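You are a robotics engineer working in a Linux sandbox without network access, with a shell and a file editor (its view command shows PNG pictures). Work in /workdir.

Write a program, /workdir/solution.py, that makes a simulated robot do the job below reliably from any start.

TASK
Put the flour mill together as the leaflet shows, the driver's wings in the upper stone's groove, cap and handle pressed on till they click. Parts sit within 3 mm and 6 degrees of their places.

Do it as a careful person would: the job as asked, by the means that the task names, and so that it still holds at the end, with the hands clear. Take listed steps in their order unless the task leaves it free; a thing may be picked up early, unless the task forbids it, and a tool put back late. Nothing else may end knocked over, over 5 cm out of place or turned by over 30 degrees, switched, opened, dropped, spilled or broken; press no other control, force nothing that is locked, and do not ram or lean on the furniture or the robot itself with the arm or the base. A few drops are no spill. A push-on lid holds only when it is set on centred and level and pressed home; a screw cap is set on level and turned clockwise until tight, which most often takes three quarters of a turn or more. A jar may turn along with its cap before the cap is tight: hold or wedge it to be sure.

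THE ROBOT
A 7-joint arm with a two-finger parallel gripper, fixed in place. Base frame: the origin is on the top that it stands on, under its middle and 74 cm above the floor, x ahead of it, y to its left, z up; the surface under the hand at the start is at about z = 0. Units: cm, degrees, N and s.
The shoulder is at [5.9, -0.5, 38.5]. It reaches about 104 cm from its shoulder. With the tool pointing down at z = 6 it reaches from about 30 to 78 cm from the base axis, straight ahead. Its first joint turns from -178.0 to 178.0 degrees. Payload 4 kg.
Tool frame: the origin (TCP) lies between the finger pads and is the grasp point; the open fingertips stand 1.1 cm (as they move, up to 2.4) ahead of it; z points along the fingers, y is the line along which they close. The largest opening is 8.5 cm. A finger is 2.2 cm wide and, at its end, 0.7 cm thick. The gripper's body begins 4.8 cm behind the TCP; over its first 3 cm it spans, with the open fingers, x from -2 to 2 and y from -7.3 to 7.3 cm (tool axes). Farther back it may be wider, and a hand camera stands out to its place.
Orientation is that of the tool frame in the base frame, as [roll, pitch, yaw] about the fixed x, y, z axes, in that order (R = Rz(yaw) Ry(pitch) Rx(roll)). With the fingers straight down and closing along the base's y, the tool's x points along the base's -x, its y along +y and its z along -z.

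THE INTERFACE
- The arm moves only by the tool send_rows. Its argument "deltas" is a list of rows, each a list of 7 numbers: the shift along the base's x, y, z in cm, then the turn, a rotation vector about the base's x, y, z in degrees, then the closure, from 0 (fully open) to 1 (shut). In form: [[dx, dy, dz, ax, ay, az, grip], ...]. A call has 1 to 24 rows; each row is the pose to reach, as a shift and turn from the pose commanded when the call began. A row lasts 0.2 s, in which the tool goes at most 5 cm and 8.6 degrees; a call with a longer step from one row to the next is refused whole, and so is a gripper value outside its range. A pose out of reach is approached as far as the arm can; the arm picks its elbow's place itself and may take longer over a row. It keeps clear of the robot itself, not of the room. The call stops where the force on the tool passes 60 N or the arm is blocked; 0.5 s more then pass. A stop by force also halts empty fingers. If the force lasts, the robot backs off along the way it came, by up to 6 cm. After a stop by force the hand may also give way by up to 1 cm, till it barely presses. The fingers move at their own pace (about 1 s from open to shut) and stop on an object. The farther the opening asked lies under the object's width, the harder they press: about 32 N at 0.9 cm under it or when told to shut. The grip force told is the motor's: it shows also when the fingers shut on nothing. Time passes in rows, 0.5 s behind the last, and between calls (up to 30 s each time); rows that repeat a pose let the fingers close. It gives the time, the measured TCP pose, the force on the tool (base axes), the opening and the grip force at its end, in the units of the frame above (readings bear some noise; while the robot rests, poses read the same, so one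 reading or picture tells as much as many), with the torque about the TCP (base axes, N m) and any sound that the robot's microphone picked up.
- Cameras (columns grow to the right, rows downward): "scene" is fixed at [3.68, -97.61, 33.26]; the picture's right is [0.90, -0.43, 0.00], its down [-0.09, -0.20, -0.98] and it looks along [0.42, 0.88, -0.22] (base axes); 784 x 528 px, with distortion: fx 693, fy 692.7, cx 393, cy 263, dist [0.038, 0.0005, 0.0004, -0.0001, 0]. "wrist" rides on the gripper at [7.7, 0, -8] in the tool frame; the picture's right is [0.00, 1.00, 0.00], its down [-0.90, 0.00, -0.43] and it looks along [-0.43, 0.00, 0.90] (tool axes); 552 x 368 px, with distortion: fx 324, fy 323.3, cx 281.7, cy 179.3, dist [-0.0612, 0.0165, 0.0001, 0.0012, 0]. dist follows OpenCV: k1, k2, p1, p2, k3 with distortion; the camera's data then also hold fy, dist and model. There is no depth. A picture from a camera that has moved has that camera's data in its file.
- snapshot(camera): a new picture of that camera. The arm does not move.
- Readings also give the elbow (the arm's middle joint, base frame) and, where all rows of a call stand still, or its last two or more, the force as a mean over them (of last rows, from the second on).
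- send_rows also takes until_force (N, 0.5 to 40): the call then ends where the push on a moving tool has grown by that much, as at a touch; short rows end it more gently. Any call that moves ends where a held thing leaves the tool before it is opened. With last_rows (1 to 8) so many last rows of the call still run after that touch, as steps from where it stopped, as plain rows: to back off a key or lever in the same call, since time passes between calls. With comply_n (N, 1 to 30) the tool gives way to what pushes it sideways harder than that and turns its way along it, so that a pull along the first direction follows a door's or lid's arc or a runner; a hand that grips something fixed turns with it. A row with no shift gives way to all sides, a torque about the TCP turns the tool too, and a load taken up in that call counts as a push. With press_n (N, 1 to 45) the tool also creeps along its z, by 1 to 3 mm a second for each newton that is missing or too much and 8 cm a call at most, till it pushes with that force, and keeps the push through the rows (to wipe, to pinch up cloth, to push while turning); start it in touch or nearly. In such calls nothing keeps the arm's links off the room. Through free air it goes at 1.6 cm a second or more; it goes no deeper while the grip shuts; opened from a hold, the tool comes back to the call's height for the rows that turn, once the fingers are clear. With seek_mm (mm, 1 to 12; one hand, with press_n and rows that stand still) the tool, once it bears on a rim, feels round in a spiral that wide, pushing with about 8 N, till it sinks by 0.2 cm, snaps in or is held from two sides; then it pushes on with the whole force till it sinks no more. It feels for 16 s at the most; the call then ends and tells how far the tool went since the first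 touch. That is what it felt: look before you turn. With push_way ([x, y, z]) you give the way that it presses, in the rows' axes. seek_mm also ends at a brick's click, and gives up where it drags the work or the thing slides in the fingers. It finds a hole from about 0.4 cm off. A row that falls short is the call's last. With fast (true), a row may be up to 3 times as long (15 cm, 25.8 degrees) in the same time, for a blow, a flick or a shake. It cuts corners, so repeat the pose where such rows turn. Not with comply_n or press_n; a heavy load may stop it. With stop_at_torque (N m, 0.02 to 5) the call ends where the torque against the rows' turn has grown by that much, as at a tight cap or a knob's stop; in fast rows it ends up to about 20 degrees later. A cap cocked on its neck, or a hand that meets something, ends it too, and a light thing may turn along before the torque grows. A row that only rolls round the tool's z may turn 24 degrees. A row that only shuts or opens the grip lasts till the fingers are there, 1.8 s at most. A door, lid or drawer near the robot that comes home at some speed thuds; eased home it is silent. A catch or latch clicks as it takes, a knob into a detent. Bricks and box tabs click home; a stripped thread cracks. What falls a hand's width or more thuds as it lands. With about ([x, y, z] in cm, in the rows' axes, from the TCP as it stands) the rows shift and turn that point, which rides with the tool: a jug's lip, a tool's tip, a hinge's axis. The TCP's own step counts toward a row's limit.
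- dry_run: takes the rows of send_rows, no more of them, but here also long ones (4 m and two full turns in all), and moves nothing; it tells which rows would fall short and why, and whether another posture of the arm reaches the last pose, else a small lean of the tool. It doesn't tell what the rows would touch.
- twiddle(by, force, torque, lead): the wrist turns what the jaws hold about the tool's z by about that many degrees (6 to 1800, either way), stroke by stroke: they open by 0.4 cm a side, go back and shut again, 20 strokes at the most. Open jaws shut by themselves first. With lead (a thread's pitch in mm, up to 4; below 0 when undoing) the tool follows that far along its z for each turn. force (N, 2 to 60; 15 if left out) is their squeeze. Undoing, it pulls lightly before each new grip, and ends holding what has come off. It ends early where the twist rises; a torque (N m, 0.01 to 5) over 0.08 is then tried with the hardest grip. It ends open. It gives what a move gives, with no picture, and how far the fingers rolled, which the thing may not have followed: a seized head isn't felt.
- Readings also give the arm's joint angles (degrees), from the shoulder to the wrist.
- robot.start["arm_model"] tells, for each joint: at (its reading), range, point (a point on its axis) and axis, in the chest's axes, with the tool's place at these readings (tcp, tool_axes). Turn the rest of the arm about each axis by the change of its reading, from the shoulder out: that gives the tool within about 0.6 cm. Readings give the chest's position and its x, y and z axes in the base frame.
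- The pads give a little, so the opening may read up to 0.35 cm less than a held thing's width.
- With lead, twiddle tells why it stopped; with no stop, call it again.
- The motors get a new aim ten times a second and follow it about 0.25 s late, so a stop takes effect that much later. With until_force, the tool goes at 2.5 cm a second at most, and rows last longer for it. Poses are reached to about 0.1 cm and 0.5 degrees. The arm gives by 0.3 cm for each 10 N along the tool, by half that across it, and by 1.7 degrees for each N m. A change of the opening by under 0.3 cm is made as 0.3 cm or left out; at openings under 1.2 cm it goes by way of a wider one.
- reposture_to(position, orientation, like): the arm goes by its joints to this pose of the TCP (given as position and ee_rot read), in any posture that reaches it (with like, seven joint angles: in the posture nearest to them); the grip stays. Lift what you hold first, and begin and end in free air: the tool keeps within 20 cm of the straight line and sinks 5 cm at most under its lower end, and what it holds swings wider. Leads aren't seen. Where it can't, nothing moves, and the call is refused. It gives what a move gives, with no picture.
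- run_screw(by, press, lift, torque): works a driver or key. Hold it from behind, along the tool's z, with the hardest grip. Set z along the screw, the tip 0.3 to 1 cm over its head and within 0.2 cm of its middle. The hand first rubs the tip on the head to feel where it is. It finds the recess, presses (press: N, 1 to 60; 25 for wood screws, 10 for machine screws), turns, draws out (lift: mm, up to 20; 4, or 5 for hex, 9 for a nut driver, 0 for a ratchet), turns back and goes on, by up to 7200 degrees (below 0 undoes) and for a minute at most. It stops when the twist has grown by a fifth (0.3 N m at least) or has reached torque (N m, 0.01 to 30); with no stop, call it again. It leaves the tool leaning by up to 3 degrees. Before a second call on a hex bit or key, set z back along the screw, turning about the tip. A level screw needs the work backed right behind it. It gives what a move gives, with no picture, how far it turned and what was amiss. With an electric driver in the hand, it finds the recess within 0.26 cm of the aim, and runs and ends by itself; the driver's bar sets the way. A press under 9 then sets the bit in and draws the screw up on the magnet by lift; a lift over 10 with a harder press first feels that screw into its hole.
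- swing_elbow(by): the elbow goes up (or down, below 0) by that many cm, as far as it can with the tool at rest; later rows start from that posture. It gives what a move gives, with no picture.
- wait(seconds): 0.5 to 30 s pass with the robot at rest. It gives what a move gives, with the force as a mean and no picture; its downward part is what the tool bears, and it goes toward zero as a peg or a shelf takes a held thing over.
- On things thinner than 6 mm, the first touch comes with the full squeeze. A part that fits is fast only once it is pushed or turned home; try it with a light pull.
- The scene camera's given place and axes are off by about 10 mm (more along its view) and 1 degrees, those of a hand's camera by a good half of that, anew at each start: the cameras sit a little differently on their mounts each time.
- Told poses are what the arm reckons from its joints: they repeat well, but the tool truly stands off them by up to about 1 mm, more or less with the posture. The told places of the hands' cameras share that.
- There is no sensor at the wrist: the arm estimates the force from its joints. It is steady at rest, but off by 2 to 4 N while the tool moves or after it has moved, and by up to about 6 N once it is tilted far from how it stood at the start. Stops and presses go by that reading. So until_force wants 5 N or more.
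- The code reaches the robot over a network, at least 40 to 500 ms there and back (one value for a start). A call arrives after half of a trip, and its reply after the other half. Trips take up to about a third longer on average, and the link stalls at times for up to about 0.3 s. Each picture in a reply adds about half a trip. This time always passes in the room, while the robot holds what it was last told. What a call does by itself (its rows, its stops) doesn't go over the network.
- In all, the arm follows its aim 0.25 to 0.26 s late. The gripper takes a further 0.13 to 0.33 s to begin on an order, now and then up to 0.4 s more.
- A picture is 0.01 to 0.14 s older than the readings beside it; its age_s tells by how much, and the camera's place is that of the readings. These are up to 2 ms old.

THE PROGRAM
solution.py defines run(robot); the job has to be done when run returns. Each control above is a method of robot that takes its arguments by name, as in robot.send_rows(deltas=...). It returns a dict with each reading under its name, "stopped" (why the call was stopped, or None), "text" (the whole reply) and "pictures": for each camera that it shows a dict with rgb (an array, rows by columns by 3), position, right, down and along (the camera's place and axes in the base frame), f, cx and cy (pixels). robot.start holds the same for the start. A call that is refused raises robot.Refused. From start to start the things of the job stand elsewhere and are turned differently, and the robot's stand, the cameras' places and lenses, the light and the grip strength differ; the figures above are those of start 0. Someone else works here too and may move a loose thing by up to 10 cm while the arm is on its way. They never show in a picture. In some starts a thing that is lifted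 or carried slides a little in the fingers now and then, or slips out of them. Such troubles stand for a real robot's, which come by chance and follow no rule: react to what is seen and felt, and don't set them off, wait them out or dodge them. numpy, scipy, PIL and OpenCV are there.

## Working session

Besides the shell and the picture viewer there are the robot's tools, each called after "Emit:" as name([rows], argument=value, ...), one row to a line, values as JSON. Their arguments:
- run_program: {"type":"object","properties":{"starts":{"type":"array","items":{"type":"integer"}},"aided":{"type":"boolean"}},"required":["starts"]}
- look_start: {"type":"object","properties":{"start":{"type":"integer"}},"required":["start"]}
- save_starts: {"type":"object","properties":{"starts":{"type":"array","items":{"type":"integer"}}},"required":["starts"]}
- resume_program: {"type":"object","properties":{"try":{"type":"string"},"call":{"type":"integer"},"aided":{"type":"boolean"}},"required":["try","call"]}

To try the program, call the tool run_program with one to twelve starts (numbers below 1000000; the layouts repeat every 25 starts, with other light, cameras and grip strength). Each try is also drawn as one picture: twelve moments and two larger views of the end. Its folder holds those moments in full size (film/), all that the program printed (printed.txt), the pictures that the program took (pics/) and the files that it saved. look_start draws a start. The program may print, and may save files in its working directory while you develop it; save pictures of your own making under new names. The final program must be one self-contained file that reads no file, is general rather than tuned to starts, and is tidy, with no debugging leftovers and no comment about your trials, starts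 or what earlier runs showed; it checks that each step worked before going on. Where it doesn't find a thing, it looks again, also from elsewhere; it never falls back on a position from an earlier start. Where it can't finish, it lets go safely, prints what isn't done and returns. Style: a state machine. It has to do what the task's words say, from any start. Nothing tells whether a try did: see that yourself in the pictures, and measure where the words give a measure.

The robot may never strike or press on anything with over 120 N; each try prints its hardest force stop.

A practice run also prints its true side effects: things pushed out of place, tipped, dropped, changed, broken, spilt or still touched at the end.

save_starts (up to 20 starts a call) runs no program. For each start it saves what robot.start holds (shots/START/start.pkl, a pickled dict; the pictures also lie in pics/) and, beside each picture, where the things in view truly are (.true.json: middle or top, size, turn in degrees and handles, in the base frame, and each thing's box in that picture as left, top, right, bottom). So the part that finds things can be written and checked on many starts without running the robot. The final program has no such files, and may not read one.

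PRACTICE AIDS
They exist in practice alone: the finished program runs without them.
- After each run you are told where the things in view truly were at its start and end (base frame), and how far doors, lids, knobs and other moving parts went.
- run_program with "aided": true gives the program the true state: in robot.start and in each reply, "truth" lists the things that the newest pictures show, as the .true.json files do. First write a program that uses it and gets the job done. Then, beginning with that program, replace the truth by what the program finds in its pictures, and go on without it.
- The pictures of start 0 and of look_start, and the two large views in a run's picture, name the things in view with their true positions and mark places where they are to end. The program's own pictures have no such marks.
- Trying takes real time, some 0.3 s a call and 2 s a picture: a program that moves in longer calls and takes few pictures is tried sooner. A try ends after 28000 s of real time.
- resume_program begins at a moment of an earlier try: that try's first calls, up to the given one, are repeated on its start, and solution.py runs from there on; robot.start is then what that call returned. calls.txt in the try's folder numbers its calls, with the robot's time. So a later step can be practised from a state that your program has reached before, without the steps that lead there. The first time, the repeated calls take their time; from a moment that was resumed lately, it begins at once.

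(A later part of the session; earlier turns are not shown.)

```bash
cd /workdir && cat src/h_world.py src/i_plan.py src/j_arm.py
```

```text
# ----------------------------------------------------------------------------
# What is known to be where, and how much room that leaves the hand
# ----------------------------------------------------------------------------

class World:
    def __init__(self):
        self.shapes = {name: part.shape for name, part in PARTS.items()}
        self.shapes.update(stand=ROBOT_STAND, fittings=FITTINGS)
        self.at = {"stand": np.eye(4)}
        self.boards = []
        self.table = np.zeros(PLAN.shape[:2])
        self.unseen_below = 27.0
        self.pile = DECK
        self.wall = (X, math.inf)

    def things(self, *without):
        return [(self.shapes[name], at) for name, at in self.at.items() if name not in without]

    def cloud(self, *without):
        return np.vstack([apply(at, shape.cloud) for shape, at in self.things(*without)])

    def floor(self, points, margin=0.0):
        """The height of the table or board under each point."""
        height = np.zeros(len(points))
        for board in self.boards:
            local = (points[:, :2] - board[:2, 3]) @ board[:2, :2]
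            height[(np.abs(local) < np.array([14, 15]) + margin).all(1)] = BOARD
        return height

    def ledge(self, points, margin=0.0):
        """The height of the floor, or of the mill, on which a loose thing would lie at each point."""
        height = self.floor(points, margin)
        if "housing" in self.at:
            local = (points[:, :2] - self.at["housing"][:2, 3]) @ self.at["housing"][:2, :2]
            height[(np.abs(local + (0, 1.25)) < np.array([8.5, 8.25]) + margin).all(1)] = DECK
            height[np.linalg.norm(local, axis=1) < 5 + margin] = self.pile
        return height

    def height_over_floor(self, points):
        return (points[:, 2] - np.maximum(self.floor(points, 0.4), self.unseen_below)).min()

    def free_plan(self, *without):
        """For each square of the plan, how far it is from the things and from the table's edge."""
        free = (self.table > 0).astype(np.uint8)
        for shape, at in self.things(*without):
            squares = np.round(apply(at, shape.corners)[:, 1::-1] - PLAN[0, 0, ::-1]).astype(np.int32)
            cv2.fillConvexPoly(free, cv2.convexHull(squares), 0)
        return cv2.distanceTransform(free, cv2.DIST_L2, 3)

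    def gap(self, frame, boxes, cloud):
        """How near boxes that ride with a frame come to the floor or to a cloud of points."""
        corners, (facing, wall) = apply(frame, corners_of(boxes)), self.wall
        return min(cloud_gap(frame, boxes, cloud), self.height_over_floor(corners), wall - (corners @ facing).max())

    def room(self, tool, opening, cloud, held=None):
        """The least gap that the hand, and a thing held at a pose in the tool's frame, leave."""
        gaps = [self.gap(tool, finger_boxes(opening), cloud), self.gap(tool, BODY_BOXES, cloud) - 0.2]
        if held:
            shape, in_hand = held
            gaps.append(self.gap(tool @ in_hand, np.array([[shape.corners.min(0), shape.corners.max(0)]]), cloud))
        return min(gaps)


# ----------------------------------------------------------------------------
# Planning grips, viewpoints and routes
# ----------------------------------------------------------------------------

Grip = namedtuple("Grip", "cost tool width centre")
Hold = namedtuple("Hold", "cost at tool opening")
NO_HOLD = Hold(math.inf, None, None, None)
REGRIP = 7.0


@lru_cache(None)
def grips_of(part):
    """The ways to hold a part. Each tool pose is in the part's frame."""
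    grips = []
    for frame, width, cost in part.pinches:
        for tilt, side in product(range(-180, 180, 10), (0, 180)):
            for depth, shallow in ((2.0, 0.0), (1.6, 0.2), (1.25, 0.6), (0.95, 1.2), (0.65, 2.0), (0.35, 3.2)):
                tool = frame @ turn(y=tilt) @ turn(z=side) @ DOWN @ shift(z=depth - fingertip(width))
                hand = np.r_[finger_boxes(width + 0.6), BODY_BOXES]
                if cloud_gap(tool, hand, part.shape.cloud) > 0.02:
                    grips.append(Grip(cost + shallow, tool, width, frame[:3, 3]))
    return grips


def effort(tool):
    tilt = angle(tool[:3, 2], -Z)
    return math.inf if tilt > 72 else strain(tool) + (tilt / 40) ** 2


def way_up(tool):
    """Upward, in the plane of the pads."""
    return unit(Z - tool[:3, 1] * tool[2, 1])


def best_hold(world, part, grip, poses, cloud, rise):
    """The best way to use a grip on a part at one of several poses, coming and going from above."""
    best = NO_HOLD
    for cost, k in sorted((effort(at @ grip.tool), k) for k, at in enumerate(poses)):
        if cost >= best.cost:
            break
        at, tool = poses[k], poses[k] @ grip.tool
        above = [pose(way_up(tool) * height) @ tool for height in np.arange(0, rise + 2, 2.0)]
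        shut = world.room(tool, grip.width, cloud)
        if shut < 0.05 or abs(tool[2, 1]) > 0.7 or math.isinf(strain(above[-1])):
            continue
        around = np.vstack([cloud, apply(at, part.shape.cloud)])
        for slack in (2.0, 1.3, 0.8):
            opening, gap = min(grip.width + slack, FULL_OPENING), shut
            for stage in above:
                gap = min(gap, world.room(stage, opening, around)) if gap >= 0.05 else gap
            total = cost + (max(0.6 - gap, 0) / 0.28) ** 2
            if gap >= 0.05 and total < best.cost:
                best = Hold(total, at, tool, opening)
            if gap >= 0.6:
                break
    return best


class Site:
    """A place where a part lies or is to be put. Its holds are worked out as they are asked for."""

    def __init__(self, world, part, at, cloud, rise=5.0):
        self.world, self.part, self.at, self.rise = world, part, at, rise
        self.cloud = cloud[np.linalg.norm(cloud - at[:3, 3], axis=1) < 48]
        self.poses = [at @ same for same in part.turns]
        self.holds = {}
        self.least = np.array([min(effort(p @ grip.tool) for p in self.poses) for grip in grips_of(part)])

    def hold(self, k):
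        if k not in self.holds:
            self.holds[k] = best_hold(self.world, self.part, grips_of(self.part)[k], self.poses, self.cloud, self.rise)
        return self.holds[k]


def best_move(source, target, shunned=(), limit=math.inf):
    """The cheapest grip that serves at both sites: its cost, the grip and the two holds."""
    grips = grips_of(source.part)
    extra = np.array([grip.cost + sum(2.0 * (angle(grip.tool[:3, 2], old.tool[:3, 2]) < 15
                                             and angle(grip.tool[:3, 0], old.tool[:3, 0]) < 15) for old in shunned)
                      for grip in grips])
    least = source.least + target.least + extra
    best = (limit, None, None, None)
    for k in np.argsort(least):
        if least[k] >= best[0]:
            break
        if source.hold(k).cost + target.least[k] + extra[k] < best[0]:
            total = source.hold(k).cost + target.hold(k).cost + extra[k]
            if total < best[0]:
                best = (total, grips[k], source.hold(k), target.hold(k))
    return best


def parking_place(world, name, near):
    """A clear, flat place within easy reach."""
    size = PARTS[name].shape.radius + 1.5
    level = world.floor(SQUARES, size) == world.floor(SQUARES, -size)
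    free = world.free_plan(name).ravel()
    worth = (np.minimum(free, size + 8) - 0.4 * np.abs(np.linalg.norm(SQUARES - SHOULDER_AT[:2], axis=1) - 48)
             - 0.05 * np.linalg.norm(SQUARES - near[:2], axis=1) - 99 * (free < size) - 99 * ~level)
    spot = SQUARES[worth.argmax()]
    return shift(*spot, world.floor(spot[None])[0])


def plan_move(world, name, seat, rise, shunned):
    """The next move of a part toward its seat, by way of a regrip if need be: grip, holds, and if it parks."""
    part, cloud = PARTS[name], world.cloud(name)
    source, target = Site(world, part, world.at[name], cloud), Site(world, part, seat, cloud, rise)
    cost, *move = best_move(source, target, shunned)
    parks = False
    if cost > REGRIP + 4:
        place = parking_place(world, name, source.at[:3, 3])
        steady = [rest for rest in part.rests[:3] if rest[2, 2] > -0.5 and (name != "spindle" or rest[2, 2] < 0.5)]
        stops = [Site(world, part, place @ turn(z=yaw) @ rest, cloud) for rest in steady
                 for yaw in range(0, 360 if rest[2, 2] < 0.5 else part.period or 1, 45)]
        onward = np.array([best_move(stop, target)[0] + REGRIP for stop in stops])
        for k in np.flatnonzero(np.isinf(onward)):
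            onward[k] = min([best_move(stops[k], stops[j])[0] + REGRIP + onward[j] for j in np.argsort(onward)[:2]])
        for k in np.argsort(onward):
            if onward[k] < cost:
                first, *option = best_move(source, stops[k], shunned, cost - onward[k])
                if option[0] is not None:
                    cost, move, parks = first + onward[k], option, True
    return None if math.isinf(cost) else (*move, parks)


def viewpoints(mount, target, distance, slant, others, spin):
    """Tool poses that aim the camera at a target, best first: at ease, at the slant, and unlike the other eyes."""
    options = []
    for lean, out, roll in product(range(-45, 46, 15), range(-60, 46, 15), range(-135, 136, 15)):
        if math.hypot(lean, out) <= 62:
            tool = turn(z=heading(target - SHOULDER_AT)) @ turn(lean, out) @ turn(z=roll) @ DOWN
            camera = tool @ mount
            tool[:3, 3] = target - camera[:3, 3] - camera[:3, 2] * distance
            alike = sum(max(0.0, 1 - angle(camera[:3, 2], target - eye) / 42) for eye in others)
            cost = (strain(tool) + ((angle(camera[:3, 2], -Z) - slant) / 15) ** 2 + 5 * alike
                    + abs(roll - spin) / 250 + (math.hypot(lean, out) / 30) ** 2)
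            if cost < 12:
                options.append((cost, tool))
    return sorted(options, key=lambda option: option[0])


def leg(a, b, bulge=0.0, pace=1.5):
    """Poses from one stance to another, starting and ending gently."""
    span = b - a
    length = math.hypot(math.radians(span[0]) * max(a[1], b[1]), abs(span[1]) + 2 * abs(bulge), span[2])
    turning = np.linalg.norm(span[3:5]) + abs(span[5]) + abs(span[0])
    count = math.ceil(1.6 * max(length / pace, turning / min(7.0, 4 * pace)))
    shares = (1 - np.cos(np.arange(1, count + 1) * math.pi / max(count, 1))) / 2
    return [within_reach(from_stance(a + span * s + np.array([0, bulge * math.sin(math.pi * s), 0, 0, 0, 0])))
            for s in shares]


def route(world, a, b, opening, cloud, held):
    """The lowest clear way between two stances: up, over and down, as (from, to, bulge) legs. None if there is none."""
    def clear(poses, need):
        return all(passable(tool) and world.room(tool, opening, cloud, held) >= need(tool)
                   for tool in poses[::4] + poses[2::4] + poses[1::2])

    first, last = within_reach(from_stance(a)), within_reach(from_stance(b))
    gaps = [min(world.room(tool, opening, cloud, held) - 0.15, 0.8) for tool in (first, last)]

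    def in_passing(tool):
        return min(2.0, *(gap + 0.25 * np.linalg.norm(tool[:3, 3] - end[:3, 3]) for gap, end in zip(gaps, (first, last))))

    if clear(leg(a, b), in_passing):
        return [(a, b, 0.0)]
    for height in np.arange(min(a[2], b[2]) + 3, 58, 3.0):
        up, over = a.copy(), b.copy()
        up[2], over[2] = max(a[2], height), max(b[2], height)
        for bulge in (0.0, 7.0, -7.0):
            if (clear(leg(up, over, bulge), in_passing) and clear(leg(a, up), lambda tool: gaps[0])
                    and clear(leg(over, b), lambda tool: gaps[1])):
                return [(a, up, 0.0), (up, over, bulge), (over, b, 0.0)]
    return None


# ----------------------------------------------------------------------------
# The arm
# ----------------------------------------------------------------------------

def camera_pose(picture):
    return pose(picture["position"], Rotation.from_matrix(
        np.c_[picture["right"], picture["down"], picture["along"]]).as_matrix())


class Arm:
    """Moves the robot. It keeps the latest readings, and the aim: the pose last commanded."""

    def __init__(self, robot):
        self.robot = robot
        self.clicks = 0
        self.note(robot.start)
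        self.aim = self.tool
        self.closure = 0.0
        self.told_mount = inverse(self.tool) @ camera_pose(robot.start["pictures"]["wrist"])

    def note(self, reply):
        self.tool = pose(reply["position"], Rotation.from_euler("xyz", reply["ee_rot"], degrees=True).as_matrix())
        self.opening = reply["grip_width"]
        self.force = np.array(reply["contact_force"], float)
        self.joints = reply["joint angles"]
        self.elbow = np.array(reply["elbow"], float)
        self.stopped = reply.get("stopped")
        self.clicks += sum("click" in line for line in reply.get("text", "").lower().splitlines() if "heard" in line)

    def stance(self):
        now = stance(self.aim)
        now[5] += 360 * round((self.joints[6] - now[5]) / 360)
        return now

    def follow(self, poses, **stops):
        """Goes through the poses, a row each. False if something stopped it."""
        rows = []
        for before, after in zip([self.aim] + poses, poses):
            step = change(before, after)
            count = math.ceil(max(np.linalg.norm(step[:3]) / 4.8, np.linalg.norm(step[3:]) / 8.2, 1))
            rows += [between(before, after, (k + 1) / count) for k in range(count)]
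        for first in range(0, len(rows), 24):
            origin, batch = self.aim, rows[first:first + 24]
            self.note(self.robot.send_rows(deltas=[[*map(float, change(origin, row)), self.closure] for row in batch],
                                           **stops))
            self.aim = batch[-1]
            if self.stopped and "on the row's line" in self.stopped:
                passed = [between(a, b, k / 8) for a, b in zip([origin] + batch, batch) for k in range(9)]
                self.aim = min(passed, key=lambda aim: apart(aim, self.tool))
            elif self.stopped or "press_n" in stops or "comply_n" in stops:
                self.aim = self.tool
            elif apart(self.aim, self.tool) > 2.0:
                self.aim, self.stopped = self.tool, "it fell short"
            if self.stopped:
                return False
        return True

    def line(self, goal, pace=1.5, **stops):
        """Goes straight to a pose, by pace cm a row."""
        step = change(self.aim, goal)
        count = math.ceil(max(np.linalg.norm(step[:3]) / pace, np.linalg.norm(step[3:]) / (4 * max(pace, 0.3)), 1))
        return self.follow([between(self.aim, goal, (k + 1) / count) for k in range(count)], **stops)

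    def move_by(self, offset, pace=1.5, **stops):
        return self.line(within_reach(pose(offset) @ self.aim), pace, **stops)

    def open_to(self, opening):
        self.closure = float(np.clip(1 - opening / FULL_OPENING, 0, 1))
        self.follow([self.aim] * 3)

    def picture(self):
        """A picture from the hand, at rest in free air, where the aim can be set right by the readings."""
        self.note(self.robot.wait(seconds=0.5))
        picture = self.robot.snapshot(camera="wrist")["pictures"]["wrist"]
        self.tool = camera_pose(picture) @ inverse(self.told_mount)
        self.aim = between(self.aim, self.tool, 0.5 if apart(self.aim, self.tool) < 0.3 else 1.0)
        return picture
```

```bash
cd /workdir && cat src/g_find.py src/k_eyes.py
```

```text
# ----------------------------------------------------------------------------
# Finding things in pictures
# ----------------------------------------------------------------------------

PLAN = np.stack(np.meshgrid(np.arange(-40.0, 121), np.arange(-100.0, 101), indexing="ij"), -1)
SQUARES = PLAN.reshape(-1, 2)
STILL = np.zeros((1, 3))


def lattice(reach, step, axes=(X, Y)):
    """Shifts within a disc."""
    ticks = np.arange(-(reach // step), reach // step + 1) * step
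    return np.array([a * axes[0] + b * axes[1] for a in ticks for b in ticks if math.hypot(a, b) <= reach + 1e-6])


def likeness(shape, at, views, moves=STILL, slack=0.0):
    """From 0 to 1, for each shift of the pose: how well the views bear out the shape's edges and colours."""
    total, count = np.zeros(len(moves)), 0.3
    for view in views:
        scale = view.scale(apply(at, shape.middle))
        points, ways, faces, contour = outline(shape, at, view, max(3.0, scale * shape.radius / 11))
        if len(points) < 6:
            continue
        pixels, normals = across(view, points, ways)
        inward = view.pixels(points + 0.05 * unit(apply(at, shape.centres[faces]) - points)) - pixels
        inward = normals * np.sign((inward * normals).sum(1))[:, None]
        drift = view.pixels(points[:, None] + np.eye(3) * 0.5) - view.pixels(points[:, None] - np.eye(3) * 0.5)
        moved = pixels + np.tensordot(moves, drift, (1, 1))
        bearing = np.round(np.arctan2(normals[:, 1], normals[:, 0]) * BEARINGS / math.pi).astype(int) % BEARINGS
        blur = max(1.0, 0.6 * slack * scale)
        edge = np.maximum.reduce([view.read(view.edges, moved + inward * k, bearing)
                                  for k in np.linspace(-blur, blur, 3 if blur < 2.5 else 5)])
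        stuff = shape.stuff[faces]
        deep = 1.6 + blur + 0.15 * scale * (shape.stuff[0] == COIL)
        colour = (view.read(view.materials, moved + inward * deep, stuff)
                  - view.read(view.materials, moved - inward * deep, stuff) * contour)
        weights = np.bincount(stuff)[stuff] ** -0.5
        shown = view.open_to(apply(at, shape.specks)).mean()
        total += shown * np.where(stuff == MIRROR, edge * 0.8, (edge + colour) / 2) @ weights / weights.sum()
        count += shown
    return total / count


def plan_map(stuff, heights, views):
    """For each square of the plan, how like a material it looks at its height."""
    points = np.c_[SQUARES, np.zeros(len(SQUARES)) + heights]
    total, count = np.zeros(len(points)), np.full(len(points), 0.2)
    for view in views:
        seen = view.open_to(points)
        total[seen] += view.read(view.materials, view.pixels(points[seen]), stuff)
        count[seen] += 1
    return (total / count).reshape(PLAN.shape[:2])


def table_top(views):
    """For each square of the plan, how far inside the table's edge it lies, as far as the views show."""
    wooden = cv2.morphologyEx((plan_map(TIMBER, 0, views) > 0.6).astype(np.uint8), cv2.MORPH_OPEN, np.ones((5, 5)))
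    _, labels, sizes, _ = cv2.connectedComponentsWithStats(wooden)
    top = np.zeros_like(wooden)
    if len(sizes) > 1:
        largest = labels == 1 + sizes[1:, cv2.CC_STAT_AREA].argmax()
        cv2.fillConvexPoly(top, cv2.convexHull(cv2.findNonZero(largest.astype(np.uint8))), 1)
    return cv2.distanceTransform(top, cv2.DIST_L2, 3)


def likely_spots(shape, views, floor, allowed, count):
    """The places on the plan with the most of the shape's material, in a patch of its size."""
    amount = plan_map(shape.stuff[0], floor(SQUARES, 0.0) + min(shape.middle[2], 0.7 * shape.radius), views) * allowed
    size = 0.45 * shape.radius
    patch = cv2.GaussianBlur(amount, (0, 0), size) - 0.7 * cv2.GaussianBlur(amount, (0, 0), 2.5 * size)
    patch[~allowed] = 0
    spots = []
    while len(spots) < count and patch.max() > 0.01:
        spots.append(SQUARES[patch.argmax()])
        patch[np.linalg.norm(PLAN - spots[-1], axis=2) < max(3.0, 0.7 * shape.radius)] = 0
    return spots


def clearest(views, shape, at, count):
    """The views that show the most of a shape, and largest."""
    points = apply(at, shape.specks)
    worth = [view.open_to(points).mean() ** 2 / np.linalg.norm(view.eye - points.mean(0)) for view in views]
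    return [views[k] for k in np.argsort(worth)[::-1][:count] if worth[k] > 0]


def search(part, rests, spots, views, floor, reach):
    """The best match for a part that lies in one of the rests near one of the spots: its likeness and pose."""
    shape = part.shape
    coarse = max(1.0, shape.radius / 7)
    moves = lattice(reach, 0.45 * coarse)
    guesses = []
    for spot in spots:
        site = shift(*spot, floor(np.array([spot]), 0.0)[0])
        near = clearest(views, shape, site @ rests[0], 4 if shape.radius < 15 else 7)
        for rest in rests:
            upright = abs(rest[2, 2]) > 0.99
            span = part.period if upright else 360
            for yaw in np.linspace(0, span, max(1, round(span / min(30, 70 * coarse / shape.radius))), False):
                at = site @ turn(z=yaw) @ rest
                scores = likeness(shape, at, near, moves, 0.3 * coarse)
                guesses.append((scores.max(), pose(moves[scores.argmax()]) @ at, near))
    fitted = [(settle(shape, at, near, 0.45 * coarse), near)
              for _, at, near in sorted(guesses, key=lambda guess: -guess[0])[:8] if near]
    return max(((merit(shape, at, near, floor), at) for at, near in fitted), key=lambda guess: guess[0],
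               default=(0.0, None))


def merit(shape, at, views, floor):
    """The likeness, less something for a pose that is unusual, or that floats or sinks into the floor."""
    points = apply(at, shape.cloud)
    sunk, floating = (floor(points, -0.4) - points[:, 2]).max(), (points[:, 2] - floor(points, 0.4)).min()
    amiss = min(max(sunk - 0.25, floating - 0.25, 0), 1) if shape.radius < 10 else 0
    return likeness(shape, at, views)[0] - 0.15 * amiss - 0.02 * (at[2, 2] < 0.7) - 0.02 * (at[2, 2] < -0.5)


def narrowing(doubt, view, point):
    """The spreads, in pixels, by which to draw in a pose that is in doubt by some cm."""
    widest = max(2.0, doubt * view.scale(point))
    return np.geomspace(widest, 1.0, 5 + int(widest))


def settle(shape, at, views, doubt):
    """Fits a thing that lies loose, and may be tipped over a board's edge."""
    tips = 10 if shape.radius < 10 else 0.3
    belief = leeway((2, 2, 0.5), (tips, tips, 15))
    return fit(shape, at, views, belief, narrowing(doubt, views[0], at[:3, 3]))[0]


def polish(shape, at, views, floor):
    """Tries the fit again from poses near by, and stands the thing level if that fits as well."""
    tip = min(15.0, 35 / shape.radius)
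    at = best_turn(shape, at, views, 12, shape.middle)
    steps = np.diag([0, 0, 0.4, tip, tip, 0])[2:5]
    steps = np.vstack([np.zeros(6), steps, -steps])
    tries = [settle(shape, nudged(at, step, apply(at, shape.middle)), views, 0.15) for step in steps]
    score, at = max(((merit(shape, at, views, floor), at) for at in tries), key=lambda guess: guess[0])
    if angle(at[:3, 2], Z) < tip:
        level = nudged(at, np.r_[0, 0, 0, rotvec(swing(at[:3, 2], Z))], apply(at, shape.middle))
        level = fit(shape, level, views, leeway((1, 1, 0.15), (0.02, 0.02, 10)), (2, 1.5, 1, 1))[0]
        under = floor(apply(level, shape.cloud), 0.0)
        if merit(shape, level, views, floor) > score - (0.04 if under.mean() > 0.6 * under.max() or not under.any() else 0):
            at = level
    return score, at


def groove_darkness(at, views):
    """How much darker the runner stone looks in its groove than beside it."""
    radii, sides = np.r_[np.linspace(2.1, 4.8, 15), np.linspace(-4.8, -2.1, 15)], np.linspace(-0.75, 0.75, 16)
    points = apply(at, [[(x, y, STONE) for y in sides] for x in radii])
    signs, total = np.where(np.abs(sides) > 0.46, 1 / 6, -1 / 10), 0.0
    for view in views:
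        seen = view.open_to(points.reshape(-1, 3)).reshape(points.shape[:2]).all(1)
        total += (np.log(sample(view.tones, view.pixels(points))[..., 0] + 8) @ signs)[seen].sum()
    return total / (len(radii) * len(views))


def best_turn(shape, at, views, span, about=STILL[0]):
    """The pose, turned about its own axis by up to span degrees to where it matches best."""
    def match(yaw):
        turned = nudged(at, np.r_[0, 0, 0, at[:3, 2] * yaw], apply(at, about))
        score = groove_darkness(turned, views) if shape.stuff[0] == SANDSTONE else likeness(shape, turned, views)[0]
        return score - 0.015 * abs(yaw) / span, turned

    return max(map(match, np.linspace(-span, span, 13)), key=lambda guess: guess[0])[1]


def find_held(part, at, grip, views):
    """The likeness and pose of a part that was at a pose between the pads, and may have slid down or swung."""
    shape, tool, pinched = part.shape, views[-1].tool, apply(at, grip.centre)
    hub = grip.centre - grip.tool[:3, 1] * (grip.centre @ grip.tool[:3, 1])
    moves, guesses = lattice(0.36, 0.12, (tool[:3, 0], tool[:3, 2])), []
    slender = 0.25 if shape.stuff[0] == MIRROR else 1.0
    lever = np.cross(apply(at, shape.cloud.mean(0)) - pinched, -Z) @ tool[:3, 1]
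    for drop, swung in product(np.arange(0, 2.6, 0.3), range(6 if abs(lever) > 0.8 else 1)):
        tipped = tool[:3, 1] * np.sign(lever) * swung * min(6.0, 20 / shape.radius)
        guess = nudged(at, np.r_[-way_up(tool) * drop, tipped], pinched)
        scores = likeness(shape, guess, views, moves, 0.08) - 0.2 * np.linalg.norm(moves, axis=1)
        odd = 0.01 * swung + 0.04
        guesses.append((scores.max() - odd, odd, 0.1, pose(moves[scores.argmax()]) @ guess))
    tries = []
    for _, odd, doubt, guess in [(0, 0, 0.05, at)] + sorted(guesses, key=lambda guess: -guess[0])[:4]:
        belief = leeway((doubt, 0.04, doubt), slender, tool)
        guess = fit(shape, guess, views, belief, narrowing(0.15, views[-1], pinched), hub)[0]
        if part.period:
            guess = fit(shape, best_turn(shape, guess, views, 6, hub), views, belief, (2, 1.5, 1, 1), hub)[0]
        tries.append((likeness(shape, guess, views)[0] - odd, guess))
    return max(tries, key=lambda guess: guess[0])


# ----------------------------------------------------------------------------
# Moving about and looking
# ----------------------------------------------------------------------------

FOUND = 0.36


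class Setback(Exception):
    """A step did not go as planned."""


class Scout:
    """Takes the hand from place to place, and keeps the world up to date with what its camera sees."""

    def __init__(self, robot):
        self.arm = Arm(robot)
        self.world = World()
        self.mount = self.arm.told_mount
        self.table = np.zeros(4)
        self.held = None
        self.in_hand = None
        self.passed_over = ()

    def load(self):
        return (PARTS[self.held].shape, self.in_hand) if self.held else None

    def way_to(self, goal):
        return route(self.world, self.arm.stance(), stance(goal), round(self.arm.opening, 1),
                     self.world.cloud(self.held), self.load())

    def go(self, goal, pace=4.5):
        """Goes through free air to a pose."""
        legs = self.way_to(goal)
        if legs is None:
            raise Setback("no clear way")
        dbg("go", stance(goal), "over", legs[0][1][2], len(legs))  #dbg
        for a, b, bulge in legs:
            if np.abs(b - a).max() > 0.02 and not self.arm.follow(leg(a, b, bulge, pace)):
                raise Setback("stopped on the way: " + self.arm.stopped)

    def snap(self):
        view = View(self.arm.picture(), self.arm.tool, self.mount, self.table)
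        view.hand = (hand_shape(self.arm.opening), self.arm.tool)
        view.screens = [view.hand]
        return view

    def screened(self, views, *without):
        for view in views:
            view.screens = [view.hand] + self.world.things(self.held, *without)
            if self.held and self.held not in without:
                view.screens.append((PARTS[self.held].shape, view.tool @ self.in_hand))
        return views

    def look(self, target, distance, slant, count, name=None, eyes=()):
        """Pictures of a place from several sides; if a part is named, with little in front of it."""
        views, eyes, cloud = [], list(eyes), self.world.cloud()
        specks = apply(self.world.at[name], self.world.shapes[name].specks) if name else np.array([target])
        for _ in range(count):
            choices = []
            for cost, tool in viewpoints(self.mount, np.asarray(target), distance, slant, eyes, self.arm.stance()[5]):
                if len(choices) == 25:
                    break
                if self.world.room(tool, FULL_OPENING, cloud) > 2.0:
                    eye, covered = (tool @ self.mount)[:3, 3], np.zeros(len(specks), bool)
                    for shape, at in self.world.things(name):
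                        covered |= hidden(shape, apply(inverse(at), eye), apply(inverse(at), specks))
                    choices.append((cost + 5 * covered.mean(), tool))
            choices.sort(key=lambda choice: choice[0])
            goal = next((tool for _, tool in choices[:6] if self.way_to(tool)), None)
            if goal is None:
                return views + (self.look(target, distance + 6, slant, count - len(views), name, eyes)
                                if distance < 70 else [])
            self.go(goal)
            views.append(self.snap())
            eyes.append(views[-1].eye)
        return views

    def seek(self, name, views, region=True):
        """Searches the views for a thing, in a region of the plan. Gives its likeness and pose."""
        part, world = PARTS[name], self.world
        large = part.shape.radius > 10
        allowed = (world.free_plan(name, *self.passed_over) > (1.0 if name != "leaflet" else 0.0)) & region
        if name == "board":
            allowed &= world.floor(SQUARES).reshape(allowed.shape) == 0
        floor = (lambda points, margin: np.zeros(len(points))) if large else world.ledge
        spots = likely_spots(part.shape, self.screened(views, name), floor, allowed, 3 if large else 4)
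        score, at = search(part, part.rests, spots, views, floor, max(3.0, 0.45 * part.shape.radius))
        dbg("seek", name, score, err(name, at))  #dbg
        return score, at

    def survey(self):
        """Finds the furniture of the job, learns how the camera sits, and notes where the parts are."""
        world = self.world
        self.arm.open_to(FULL_OPENING)
        self.arm.move_by((0, 0, 8), 4)
        views = []
        for bearing, radius, out in ((45, 42, -10), (35, 54, -28), (0, 54, -28), (-35, 54, -28), (-45, 42, -10),
                                     (0, 40, -5)):
            self.go(from_stance([bearing, radius, 47, 0, out, 0]))
            views.append(self.snap())
        self.table = table_colour(views)
        for view in views:
            view.table = self.table
        world.table = table_top(views)
        for name in ("leaflet", "housing"):
            score, at = self.seek(name, views)
            if score > FOUND - 0.08:
                world.at[name] = at
        if "housing" not in world.at:
            raise Setback("the housing is not to be seen")
        world.unseen_below = 17.5 if "leaflet" in world.at else 27.0
        views += self.calibrate(views)
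        while len(world.boards) < 2:
            score, at = self.seek("board", views)
            if score < FOUND - 0.08:
                break
            world.boards.append(at)
        for board in world.boards:
            eyes = []
            for x, y in ((-7, -7), (7, -7), (7, 7), (-7, 7)):
                views += self.look(apply(board, (x, y, BOARD)), 40, 18, 1, eyes=eyes[-1:])
                eyes.append(views[-1].eye)
        world.table = table_top(self.screened(views))
        facing = world.at["housing"][:3, 0]
        world.wall = facing, (SQUARES[world.table.ravel() > 0] @ facing[:2]).max()
        dbg("wall", world.wall[1] - world.at["housing"][:3, 3] @ facing)  #dbg
        for k, board in enumerate(world.boards):
            world.boards[k] = settle(world.shapes["board"], board, views, 0.5)
        if "leaflet" in world.at:
            world.at["leaflet"] = self.seek("leaflet", views)[1]
        self.find_socket(views)
        for name in ("hopper", "bed stone", "runner stone", "bar", "driver", "cap", "hoop", "drawer", "crank", "spring",
                     "handle"):
            score, at = self.seek(name, views)
            if score > FOUND:
                world.at[name] = at
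        world.unseen_below = 0.0

    def calibrate(self, older):
        """Learns the camera's true place on the hand from close views of the housing, from all round."""
        world, part = self.world, PARTS["housing"]
        views, centre = [], apply(world.at["housing"], (0, -1.25, DECK))
        for distance, slant in ((30, 5), (25, 30), (23, 20), (28, 35), (22, 15), (25, 30), (34, 25)):
            views += self.look(centre, distance, slant, 1, eyes=[view.eye for view in views])
        _, at = search(part, part.rests, [centre[:2]], self.screened(views, "housing"), world.floor, 2.5)
        self.mount, (world.at["housing"],) = calibrate([(part.shape, at)], views, self.mount,
                                                       np.geomspace(10, 1, 20))
        for view in older + views:
            view.mounted(self.mount)
        dbg("mount", change(self.arm.told_mount, self.mount), likeness(part.shape, world.at["housing"], views), err("housing", world.at["housing"]))  #dbg
        return views

    def find_socket(self, views):
        """Finds the corner of a board at which the spindle stands in its socket."""
        shape, moves, guesses = PARTS["spindle"].shape + FITTINGS, lattice(1.5, 0.3), []
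        for board, yaw in product(self.world.boards, (0, 90, 180, 270)):
            at = board @ turn(z=yaw) @ SOCKET_AT
            near = clearest(self.screened(views, "spindle", "fittings"), shape, at, 5)
            scores = likeness(shape, at, near, moves, 0.2)
            guesses.append((scores.max(), pose(moves[scores.argmax()]) @ at))
        score, at = max(guesses, key=lambda guess: guess[0], default=(0, None))
        dbg("socket", np.array([g[0] for g in guesses]), err("spindle", at))  #dbg
        if score > 0.25:
            self.world.at.update(fittings=at, spindle=at)

    def measure(self, name):
        """Looks closely at a loose part where it is thought to be. False if it is not there."""
        part, world = PARTS[name], self.world
        centre = apply(world.at[name], part.shape.middle)
        if name == "spindle" and world.at[name][2, 2] > 0.9:
            views = self.screened(self.look(centre + 3 * Z, 22, 45, 3, name), name)
            at = max((fit(part.shape, world.at[name] @ turn(z=yaw), views, leeway((0.15, 0.15, 0.1), (2, 2, 20)),
                          about=np.zeros(3))[0] for yaw in (0, 22, 45, 67)),
                     key=lambda at: likeness(part.shape, at, views)[0])
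            score = likeness(part.shape, at, views)[0]
        else:
            views = self.screened(self.look(centre, 16 + 1.2 * part.shape.radius, 28, 3, name), name)
            score, at = search(part, part.rests, [centre[:2]], views, world.ledge, 2.0) if views else (0.0, None)
            if at is not None:
                score, at = polish(part.shape, at, views, world.ledge)
        dbg("measure", name, score, err(name, at)); show(f"measure {name}", views, part.shape, at)  #dbg
        if score > FOUND:
            world.at[name] = at
        return score > FOUND

    def find(self, name):
        """Looks for a part that is not where it was thought to be: round about there, then all over the table."""
        world = self.world
        last = world.at.pop(name, None)
        grid = SQUARES[(SQUARES % 28 == 0).all(1) & (world.table.ravel() > 0)]
        grid = grid[np.abs(np.linalg.norm(grid - SHOULDER_AT[:2], axis=1) - 60) < 42]
        rounds = [(sorted(grid, key=heading), 1, world.table > -1)]
        if last is not None:
            rounds.insert(0, ([last[:2, 3]], 3, np.linalg.norm(PLAN - last[:2, 3], axis=2) < 20))
        for places, count, region in rounds:
            views = [view for x, y in places for view in self.look((x, y, 2.0), 38, 20, count)]
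            for _ in range(3):
                score, at = self.seek(name, views, region)
                if score < FOUND - 0.1:
                    break
                world.at[name] = at
                if self.measure(name):
                    return True
                region = region & (np.linalg.norm(PLAN - apply(at, PARTS[name].shape.middle)[:2], axis=2) > 4)
                del world.at[name]
        return False
```

```bash
cd /workdir && cat src/d_view.py src/e_fit.py src/f_kin.py
```

```text
# ----------------------------------------------------------------------------
# Pictures, and fitting shapes to their edges
# ----------------------------------------------------------------------------

# Each material's ranges of lightness, warmth and tint (against the table's) and of roughness.
ANY = (-9, 9)
LOOKS = {
    WOOD: ((-1.6, -0.12), (0.09, 0.5), (-0.15, 0.2), ANY),
    OAK: (ANY, (0.06, 0.4), (-0.15, 0.2), ANY),
    PINE: ((-0.5, 9), (-0.3, -0.08), (-0.1, 0.07), (-9, -3.6)),
    TIMBER: (ANY, (-0.27, 9), ANY, ANY),
    STEEL: ((-0.6, 9), (-9, -0.3), ANY, ANY),
    COIL: ((-0.95, 9), (-9, -0.1), ANY, (-3.8, 9)),
    IRON: ((-9, -0.42), (-9, -0.15), ANY, ANY),
    SHADE: ((-9, -0.45), ANY, ANY, ANY),
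    COPPER: (ANY, (0.38, 9), (0.0, 9), ANY),
    BRASS: (ANY, (0.0, 9), (-9, -0.17), ANY),
    GRANITE: (ANY, (-9, -0.36), ANY, (-3.4, 9)),
    SANDSTONE: (ANY, (-0.37, -0.1), ANY, (-3.5, 9)),
    PAPER: ((-0.5, 9), (-9, -0.3), ANY, ANY),
}
SOFTNESS = (0.25, 0.1, 0.1, 0.5)
BEARINGS = 8


def colours(rgb):
    """Each pixel's lightness, warmth, tint and roughness."""
    red, green, blue = cv2.split(np.log(cv2.GaussianBlur(rgb, (0, 0), 1.0) + 8))
    grey = np.log(rgb.mean(2) + 8)
    grain = np.abs(cv2.GaussianBlur(grey, (0, 0), 0.7) - cv2.GaussianBlur(grey, (0, 0), 1.6))
    rough = cv2.GaussianBlur(np.log(cv2.medianBlur(grain, 5) + 0.004), (0, 0), 1.5)
    return cv2.merge([(red + green + blue) / 3, red - blue, red + blue - 2 * green, rough])


def table_colour(views):
    seen = np.concatenate([colours(view.rgb)[::4, ::4].reshape(-1, 4) for view in views])
    return np.median(seen[seen[:, 1] > min(0.45, np.percentile(seen[:, 1], 85))], axis=0) * (1, 1, 1, 0)


class View:
    """One picture of the hand camera, with what is known to stand in its way."""

    def __init__(self, picture, tool, mount, table):
        self.rgb = np.asarray(picture["rgb"], np.float32)[:, :, :3]
        self.size = np.array(self.rgb.shape[1::-1])
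        self.focal = np.array([picture["f"], picture.get("fy", picture["f"])], float)
        self.centre = np.array([picture["cx"], picture["cy"]], float)
        self.lens = np.asarray(picture.get("dist", np.zeros(5)), float)
        self.tool, self.table = tool, table
        self.screens = []
        self.mounted(mount)
        red, green, blue = cv2.split(self.rgb)
        self.tones = cv2.merge([(red + green + blue) / 3, (red - blue) * 0.9, (red + blue - 2 * green) * 0.9])

    def mounted(self, mount):
        self.camera = self.tool @ mount
        self.from_base = inverse(self.camera)
        self.eye = self.camera[:3, 3]

    def taken_from(self, tool):
        """The same picture as if the hand had stood elsewhere, which is true of what it holds."""
        twin = copy.copy(self)
        twin.edges, twin.materials, twin.tool = self.edges, self.materials, tool
        twin.mounted(inverse(self.tool) @ self.camera)
        twin.screens = [(self.hand[0], tool)]
        return twin

    @cached_property
    def materials(self):
        """For each pixel and material, from 0 to 100: how like it the pixel looks."""
        features = cv2.split((colours(self.rgb) - self.table).astype(np.float32))
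        out = np.zeros(self.rgb.shape[:2] + (PAPER + 1,), np.int8)
        for stuff, ranges in LOOKS.items():
            like = 100.0
            for value, (low, high), soft in zip(features, ranges, SOFTNESS):
                like = like * np.clip(np.minimum(value - low, high - value) / soft + 0.5, 0, 1)
            out[..., stuff] = cv2.GaussianBlur(like, (0, 0), 0.8)
        return out

    @cached_property
    def edges(self):
        """For each pixel and bearing, from 0 to 100: how plainly an edge runs by it, across that bearing."""
        tones = cv2.GaussianBlur(self.tones, (0, 0), 0.9)
        gain = np.sqrt(140 / (tones[..., 0] + 20))
        right, down = (cv2.Sobel(tones, cv2.CV_32F, *way, scale=1 / 8) for way in ((1, 0), (0, 1)))
        busy = cv2.GaussianBlur(np.sqrt((right ** 2 + down ** 2).sum(2)) * gain, (0, 0), 5)
        out = np.zeros(self.rgb.shape[:2] + (BEARINGS,), np.int8)
        x, y = np.meshgrid(np.arange(-5, 6), np.arange(-5, 6))
        for k in range(BEARINGS):
            c, s = math.cos(k * math.pi / BEARINGS), math.sin(k * math.pi / BEARINGS)
            stroke = np.exp(-(x * c + y * s) ** 2 / 0.5 - (y * c - x * s) ** 2 / 12)
            over, along = (np.sqrt((cv2.filter2D(slope, -1, stroke / stroke.sum()) ** 2).sum(2))
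                           for slope in (right * c + down * s, down * c - right * s))
            strength = np.maximum(over - along, 0) * gain
            out[..., k] = 100 * strength ** 2 / (strength ** 2 + (1.5 + 0.6 * busy) ** 2)
        return out

    def read(self, maps, pixels, layer):
        x, y = np.moveaxis(np.clip(pixels + 0.5, 0, self.size - 1).astype(int), -1, 0)
        return maps[y, x, layer] / 100

    def pixels(self, points):
        p = apply(self.from_base, points)
        depth = np.maximum(p[..., 2], 0.5)
        x, y = np.clip(p[..., 0] / depth, -1.5, 1.5), np.clip(p[..., 1] / depth, -1.5, 1.5)
        k1, k2, p1, p2, k3 = self.lens
        rr = x * x + y * y
        gain = 1 + rr * (k1 + rr * (k2 + rr * k3))
        bent = np.stack([x * gain + 2 * p1 * x * y + p2 * (rr + 2 * x * x),
                         y * gain + p1 * (rr + 2 * y * y) + 2 * p2 * x * y], -1)
        return bent * self.focal + self.centre

    def scale(self, point):
        """Pixels to the centimetre at a point."""
        return self.focal[0] / np.linalg.norm(self.eye - point)

    def framed(self, pixels, margin=3):
        return ((pixels > margin) & (pixels < self.size - 1 - margin)).all(-1)

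    def open_to(self, points):
        """Which points are in the picture and not behind the fingers or other known things."""
        seen = self.framed(self.pixels(points))
        for shape, at in self.screens:
            local = inverse(at)
            seen[seen] = ~hidden(shape, apply(local, self.eye), apply(local, points[seen]))
        return seen


def hidden(shape, eye, points, slack=0.06):
    """Which points lie behind the shape, seen from the eye."""
    out = np.zeros(len(points), bool)
    rays = points - eye
    reach = np.linalg.norm(rays, axis=1)
    rays = rays / reach[:, None]
    near = np.linalg.norm(np.cross(rays, shape.middle - eye), axis=1) < shape.radius
    if not near.any():
        return out
    height = shape.normals @ eye - shape.offsets
    front = (height > 1e-6) & (shape.areas > 1e-9)
    quads = shape.corners[shape.faces[front]] - eye
    rays32 = rays[near].astype(np.float32)
    hit = rays32 @ -shape.normals[front].T.astype(np.float32) * (reach[near, None] - slack) > height[front]
    for k in range(4):
        wall = unit(np.cross(quads[:, k], quads[:, (k + 1) % 4]))
        hit &= rays32 @ wall.T.astype(np.float32) <= -1e-6 * np.abs(wall).sum(1)
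    out[near] = hit.any(1)
    return out


def sample(image, pixels):
    flat = np.ascontiguousarray(pixels, np.float32).reshape(len(pixels), -1, 2)
    taken = cv2.remap(image, flat, None, cv2.INTER_LINEAR, borderMode=cv2.BORDER_REPLICATE)
    return taken.reshape(pixels.shape[:-1] + image.shape[2:])


def outline(shape, at, view, spacing=3.0):
    """Points on the edges that the view should show: places, directions, faces, and which are on a contour."""
    eye = apply(inverse(at), view.eye)
    facing = (shape.normals @ eye > shape.offsets)[shape.sides]
    shown = np.flatnonzero((facing[:, 0] != facing[:, 1]) | (shape.sharp & facing.any(1)))
    ends = shape.corners[shape.edges[shown]]
    pixels = view.pixels(apply(at, ends))
    lengths = np.minimum(np.linalg.norm(pixels[:, 1] - pixels[:, 0], axis=1), 600) + 1e-9
    total = np.cumsum(lengths)
    along = np.arange(spacing / 2, total[-1], spacing)
    edge = np.searchsorted(total, along)
    share = 1 - (total[edge] - along) / lengths[edge]
    ways = ends[edge, 1] - ends[edge, 0]
    points = ends[edge, 0] + ways * share[:, None]
    keep = view.open_to(apply(at, points))
    keep[keep] = ~hidden(shape, eye, points[keep])
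    edge = shown[edge[keep]]
    face = shape.sides[edge, (shape.areas[shape.sides[edge]] * facing[edge]).argmax(1)]
    return apply(at, points[keep]), unit(ways[keep]) @ at[:3, :3].T, face, ~facing[edge].all(1)


def across(view, points, ways):
    """The pixels of edge points and the picture's directions across the edges there."""
    pixels = view.pixels(points)
    along = unit(view.pixels(points + 0.05 * ways) - pixels)
    return pixels, np.c_[along[:, 1], -along[:, 0]]


def contrast(view, pixels, normals, reach, blend):
    """How sharply the picture changes at steps of half a pixel across each edge point."""
    steps = np.arange(-reach - 1, reach + 1.01, 0.5)
    sideways = np.arange(-blend, blend + 0.01, 1.0)
    tangents = np.c_[-normals[:, 1], normals[:, 0]]
    grid = (pixels[:, None, None] + steps[:, None, None] * normals[:, None, None]
            + sideways[:, None] * tangents[:, None, None])
    tones = sample(view.tones, grid).mean(2)
    slope = (tones[:, 4:] - tones[:, :-4] + tones[:, 3:-1] - tones[:, 1:-3]) / 3
    level = (tones[:, 4:, 0] + tones[:, :-4, 0]) / 2
    return steps[2:-2], np.linalg.norm(slope, axis=2) * np.sqrt(140 / (level + 20))


def pulls(view, pixels, normals, spread, blend):
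    """For each edge point, the way to the picture's likeliest edge near it, and the trust in that."""
    steps, strength = contrast(view, pixels, normals, math.ceil(2.5 * spread) + 1, blend)
    left, here, right = strength[:, :-2], strength[:, 1:-1], strength[:, 2:]
    peak = (here >= left) & (here > right)
    places = steps[1:-1] + 0.25 * (left - right) / np.minimum(left + right - 2 * here, -1e-6) * peak
    odds = peak * here ** 3 / (here ** 2.5 + 5.0 ** 2.5) * np.exp(-0.5 * (places / spread) ** 2)
    total = odds.sum(1) + 1e-9
    mean = (odds * places).sum(1) / total
    scatter = (odds * (places - mean[:, None]) ** 2).sum(1) / total
    return mean, total / (total + 1.0) / (1 + 4 * scatter / spread ** 2)


def slopes(view, points, normals, about):
    """How each edge point moves across its edge for a step of its body (cm and degrees)."""
    local = apply(view.from_base, points)
    scaled = normals * view.focal
    push = np.c_[scaled, -(scaled * local[:, :2]).sum(1) / local[:, 2]] / local[:, 2:] @ view.camera[:3, :3].T
    return np.c_[push, np.radians(np.cross(points - about, push))]


def leeway(shifts, turns, axes=np.eye(3)):
    """The weight of a belief that a pose is right to within these spreads along and about the axes."""
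    frame = np.kron(np.eye(2), axes[:3, :3])
    return frame @ np.diag(np.r_[shifts * np.ones(3), turns * np.ones(3)] ** -2.0) @ frame.T


def evidence(shape, at, view, spread):
    """The edge points of a shape in a view: places, normals, pulls and weights."""
    points, ways, _, _ = outline(shape, at, view)
    if len(points) < 4:
        return None
    pixels, normals = across(view, points, ways)
    speckle = max(5, round(0.35 * view.scale(points[0]))) if shape.stuff[0] in (GRANITE, SANDSTONE, COIL) else 2
    pull, trust = pulls(view, pixels, normals, spread, speckle)
    return points, normals, pull, trust / (1 + (pull / spread) ** 2) / (spread * (1 + len(points) / 25))


def fit(shape, at, views, belief, spreads=(4, 3, 3, 2, 2, 1.5, 1.5, 1, 1), about=None, expected=None):
    """Draws a pose onto the edges in the views. Gives it, and the weight that the views gave it."""
    about = shape.middle if about is None else about
    expected = at if expected is None else expected
    for spread in spreads:
        centre = apply(at, about)
        seen, push = np.zeros((6, 6)), belief @ change(at @ pose(about), expected @ pose(about))
        for view in views:
            found = evidence(shape, at, view, spread)
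            if found:
                points, normals, pull, weight = found
                rows = slopes(view, points, normals, centre)
                seen += rows.T @ (rows * weight[:, None])
                push += rows.T @ (weight * pull * 1.3)
        at = nudged(at, np.linalg.solve(belief + seen, push), centre)
    return at, seen


def calibrate(things, views, mount, spreads):
    """Fits the camera's place on the hand together with upright things that it saw from several sides."""
    poses, first = [at for _, at in things], mount
    on_hand, standing = leeway(1.5, 1.5), leeway((5, 5, 0.1), (0.1, 0.1, 10))
    for spread in spreads:
        weights = block_diag(on_hand, *[standing] * len(poses))
        push = weights @ np.concatenate([change(mount, first)]
                                        + [change(now, at) for now, (_, at) in zip(poses, things)])
        for view in views:
            view.mounted(mount)
            for k, (shape, _) in enumerate(things):
                found = evidence(shape, poses[k], view, spread)
                if found:
                    points, normals, pull, weight = found
                    rows = np.zeros((len(points), len(push)))
                    rows[:, :6] = -slopes(view, points, normals, view.eye) @ np.kron(np.eye(2), view.tool[:3, :3])
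                    rows[:, 6 * k + 6:6 * k + 12] = slopes(view, points, normals, poses[k][:3, 3])
                    weights += rows.T @ (rows * weight[:, None])
                    push += rows.T @ (weight * pull * 1.3)
        steps = np.linalg.solve(weights, push).reshape(-1, 6)
        mount = nudged(mount, steps[0])
        poses = [nudged(at, step) for at, step in zip(poses, steps[1:])]
    return mount, poses


# ----------------------------------------------------------------------------
# The arm's reach and the hand's bulk
# ----------------------------------------------------------------------------

SHOULDER_AT = np.array([6.0, 0.0, 38.48])
UPPER_ARM, FOREARM, WRIST_TO_TCP = 42.08, 31.44, 30.95
FARTHEST, NEAREST = 73.0, 25.2
FULL_OPENING = 8.52
DOWN = np.diag([1.0, -1.0, -1.0, 1.0])


def joints_for(tool):
    """The joint angles with the elbow up, or None out of reach."""
    wrist = tool[:3, 3] - WRIST_TO_TCP * tool[:3, 2] - SHOULDER_AT
    span = math.sqrt(wrist @ wrist)
    if not NEAREST - 0.3 < span < FARTHEST + 0.2:
        return None
    elbow = math.acos((span ** 2 - UPPER_ARM ** 2 - FOREARM ** 2) / (2 * UPPER_ARM * FOREARM))
    lean = (math.atan2(math.hypot(wrist[0], wrist[1]), wrist[2])
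            - math.atan2(FOREARM * math.sin(elbow), UPPER_ARM + FOREARM * math.cos(elbow)))
    base = heading(wrist)
    m = (turn(y=-math.degrees(lean + elbow)) @ turn(z=-base) @ tool)[:3, :3] * (-1, -1, 1)
    return np.array([base, math.degrees(lean), 0.0, math.degrees(elbow), -heading(m[:, 2]),
                     angle(m[:, 2], Z), -heading((-m[2, 0], m[2, 1]))])


def passable(tool):
    q = joints_for(tool)
    return q is not None and abs(q[4]) < 125 and 5 < q[5] < 118


def strain(tool):
    """How near the pose is to the arm's limits: 0 at ease, infinite beyond them."""
    q = joints_for(tool)
    if q is None or abs(q[4]) > 115 or not 10 < q[5] < 114 or abs(q[6]) > 168:
        return math.inf
    over = ((28 - q[3]) / 15, (q[3] - 135) / 10, (abs(q[4]) - 70) / 40, (22 - q[5]) / 12, (q[5] - 102) / 12,
            (abs(q[6]) - 125) / 35)
    return sum(max(v, 0) ** 2 for v in over)


def stance(tool):
    """A pose as its bearing, radius and height, the tool's tilt about the radial and side axes, and its spin."""
    arm = tool[:3, 3] - SHOULDER_AT
    local = turn(z=-heading(arm)) @ tool
    tilt = swing(-Z, local[:3, 2])
    return np.r_[heading(arm), math.hypot(*arm[:2]), tool[2, 3], rotvec(tilt)[:2],
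                 heading((inverse(tilt) @ local)[:3, 0])]


def from_stance(s):
    return shift(*SHOULDER_AT[:2]) @ turn(z=s[0]) @ shift(s[1], 0, s[2]) @ turn(s[3], s[4]) @ turn(z=s[5]) @ DOWN


def within_reach(tool):
    """The pose, leant about the TCP just as far as the wrist needs to get there."""
    arm = tool[:3, 3] - SHOULDER_AT
    span = np.linalg.norm(arm - WRIST_TO_TCP * tool[:3, 2])
    allowed = min(max(span, NEAREST), FARTHEST)
    if allowed == span:
        return tool
    far = np.linalg.norm(arm)
    wanted = math.acos(np.clip((far ** 2 + WRIST_TO_TCP ** 2 - allowed ** 2) / (2 * far * WRIST_TO_TCP), -1, 1))
    by = unit(np.cross(tool[:3, 2], arm)) * (angle(tool[:3, 2], arm) - math.degrees(wanted))
    return nudged(tool, np.r_[0, 0, 0, by])


def fingertip(opening):
    """How far the fingertips stand ahead of the TCP."""
    return math.sqrt(5.715 ** 2 - (0.5 * opening - 0.6) ** 2) - 3.29


@lru_cache(256)
def finger_boxes(opening):
    """The moving part of the hand, as (low, high) corners in the tool's frame."""
    inner, tip = opening / 2, fingertip(opening)
    one = np.array([[(-1.1, inner, tip - 1.3), (1.1, inner + 0.75, tip)],
                    [(-1.1, inner, tip - 3.75), (1.1, inner + 1.3, tip - 1.3)],
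                    [(-1.9, inner, tip - 5.5), (1.9, inner + 3.1, tip - 3.75)],
                    [(-1.95, inner * 0.6, -6.5), (1.95, min(inner + 2.6, 5.5), max(tip - 5.5, -4.8))],
                    [(-1.25, inner, -5.9), (1.25, min(inner + 4.2, 7.4), max(tip - 5.5, -4.8))]])
    other = one.copy()
    other[:, :, 1] = -one[:, ::-1, 1]
    return np.r_[one, other]


BODY_BOXES = np.array([[(-1.15, -3.8, -7.0), (1.15, 3.8, -4.85)],
                       [(-1.25, -7.4, -9.5), (1.25, 7.4, -5.85)],
                       [(-2.0, -4.5, -9.5), (2.0, 4.5, -6.2)],
                       [(-3.8, -4.3, -26.0), (3.8, 4.3, -7.0)],
                       [(3.5, -1.7, -12.0), (10.2, 1.7, -6.0)],
                       [(-5.9, -2.2, -11.5), (-3.0, 2.2, -6.0)],
                       [(3.0, -5.0, -17.0), (8.6, 5.0, -10.8)],
                       [(-5.5, -6.0, -36.5), (5.5, 6.0, -22.0)]])
BOX_CORNERS = np.array([(i, j, k) for i in (0, 1) for j in (0, 1) for k in (0, 1)])


def corners_of(boxes):
    return np.where(BOX_CORNERS, boxes[:, None, 1], boxes[:, None, 0]).reshape(-1, 3)


def cloud_gap(frame, boxes, cloud, most=3.0):
    """How near boxes that ride with a frame come to a cloud of points; below zero where they take one in."""
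    local = (cloud - frame[:3, 3]) @ frame[:3, :3]
    for axis in (2, 0, 1):
        along = local[:, axis]
        local = local[(along > boxes[:, 0, axis].min() - most) & (along < boxes[:, 1, axis].max() + most)]
    x, y, z = (np.maximum(boxes[:, 0, axis, None] - along, along - boxes[:, 1, axis, None])
               for axis, along in enumerate(local.T))
    inside = np.maximum(np.maximum(x, y), z).min(initial=most)
    if inside <= 0:
        return inside
    return math.sqrt((np.maximum(x, 0) ** 2 + np.maximum(y, 0) ** 2 + np.maximum(z, 0) ** 2).min(initial=most ** 2))


def hand_shape(opening):
    boxes = finger_boxes(opening)
    parts = [box(*b.T, IRON) for b in boxes[[0, 1, 2, 5, 6, 7]] + np.array([[-0.06], [0.06]])]
    return sum(parts[1:], parts[0])
```

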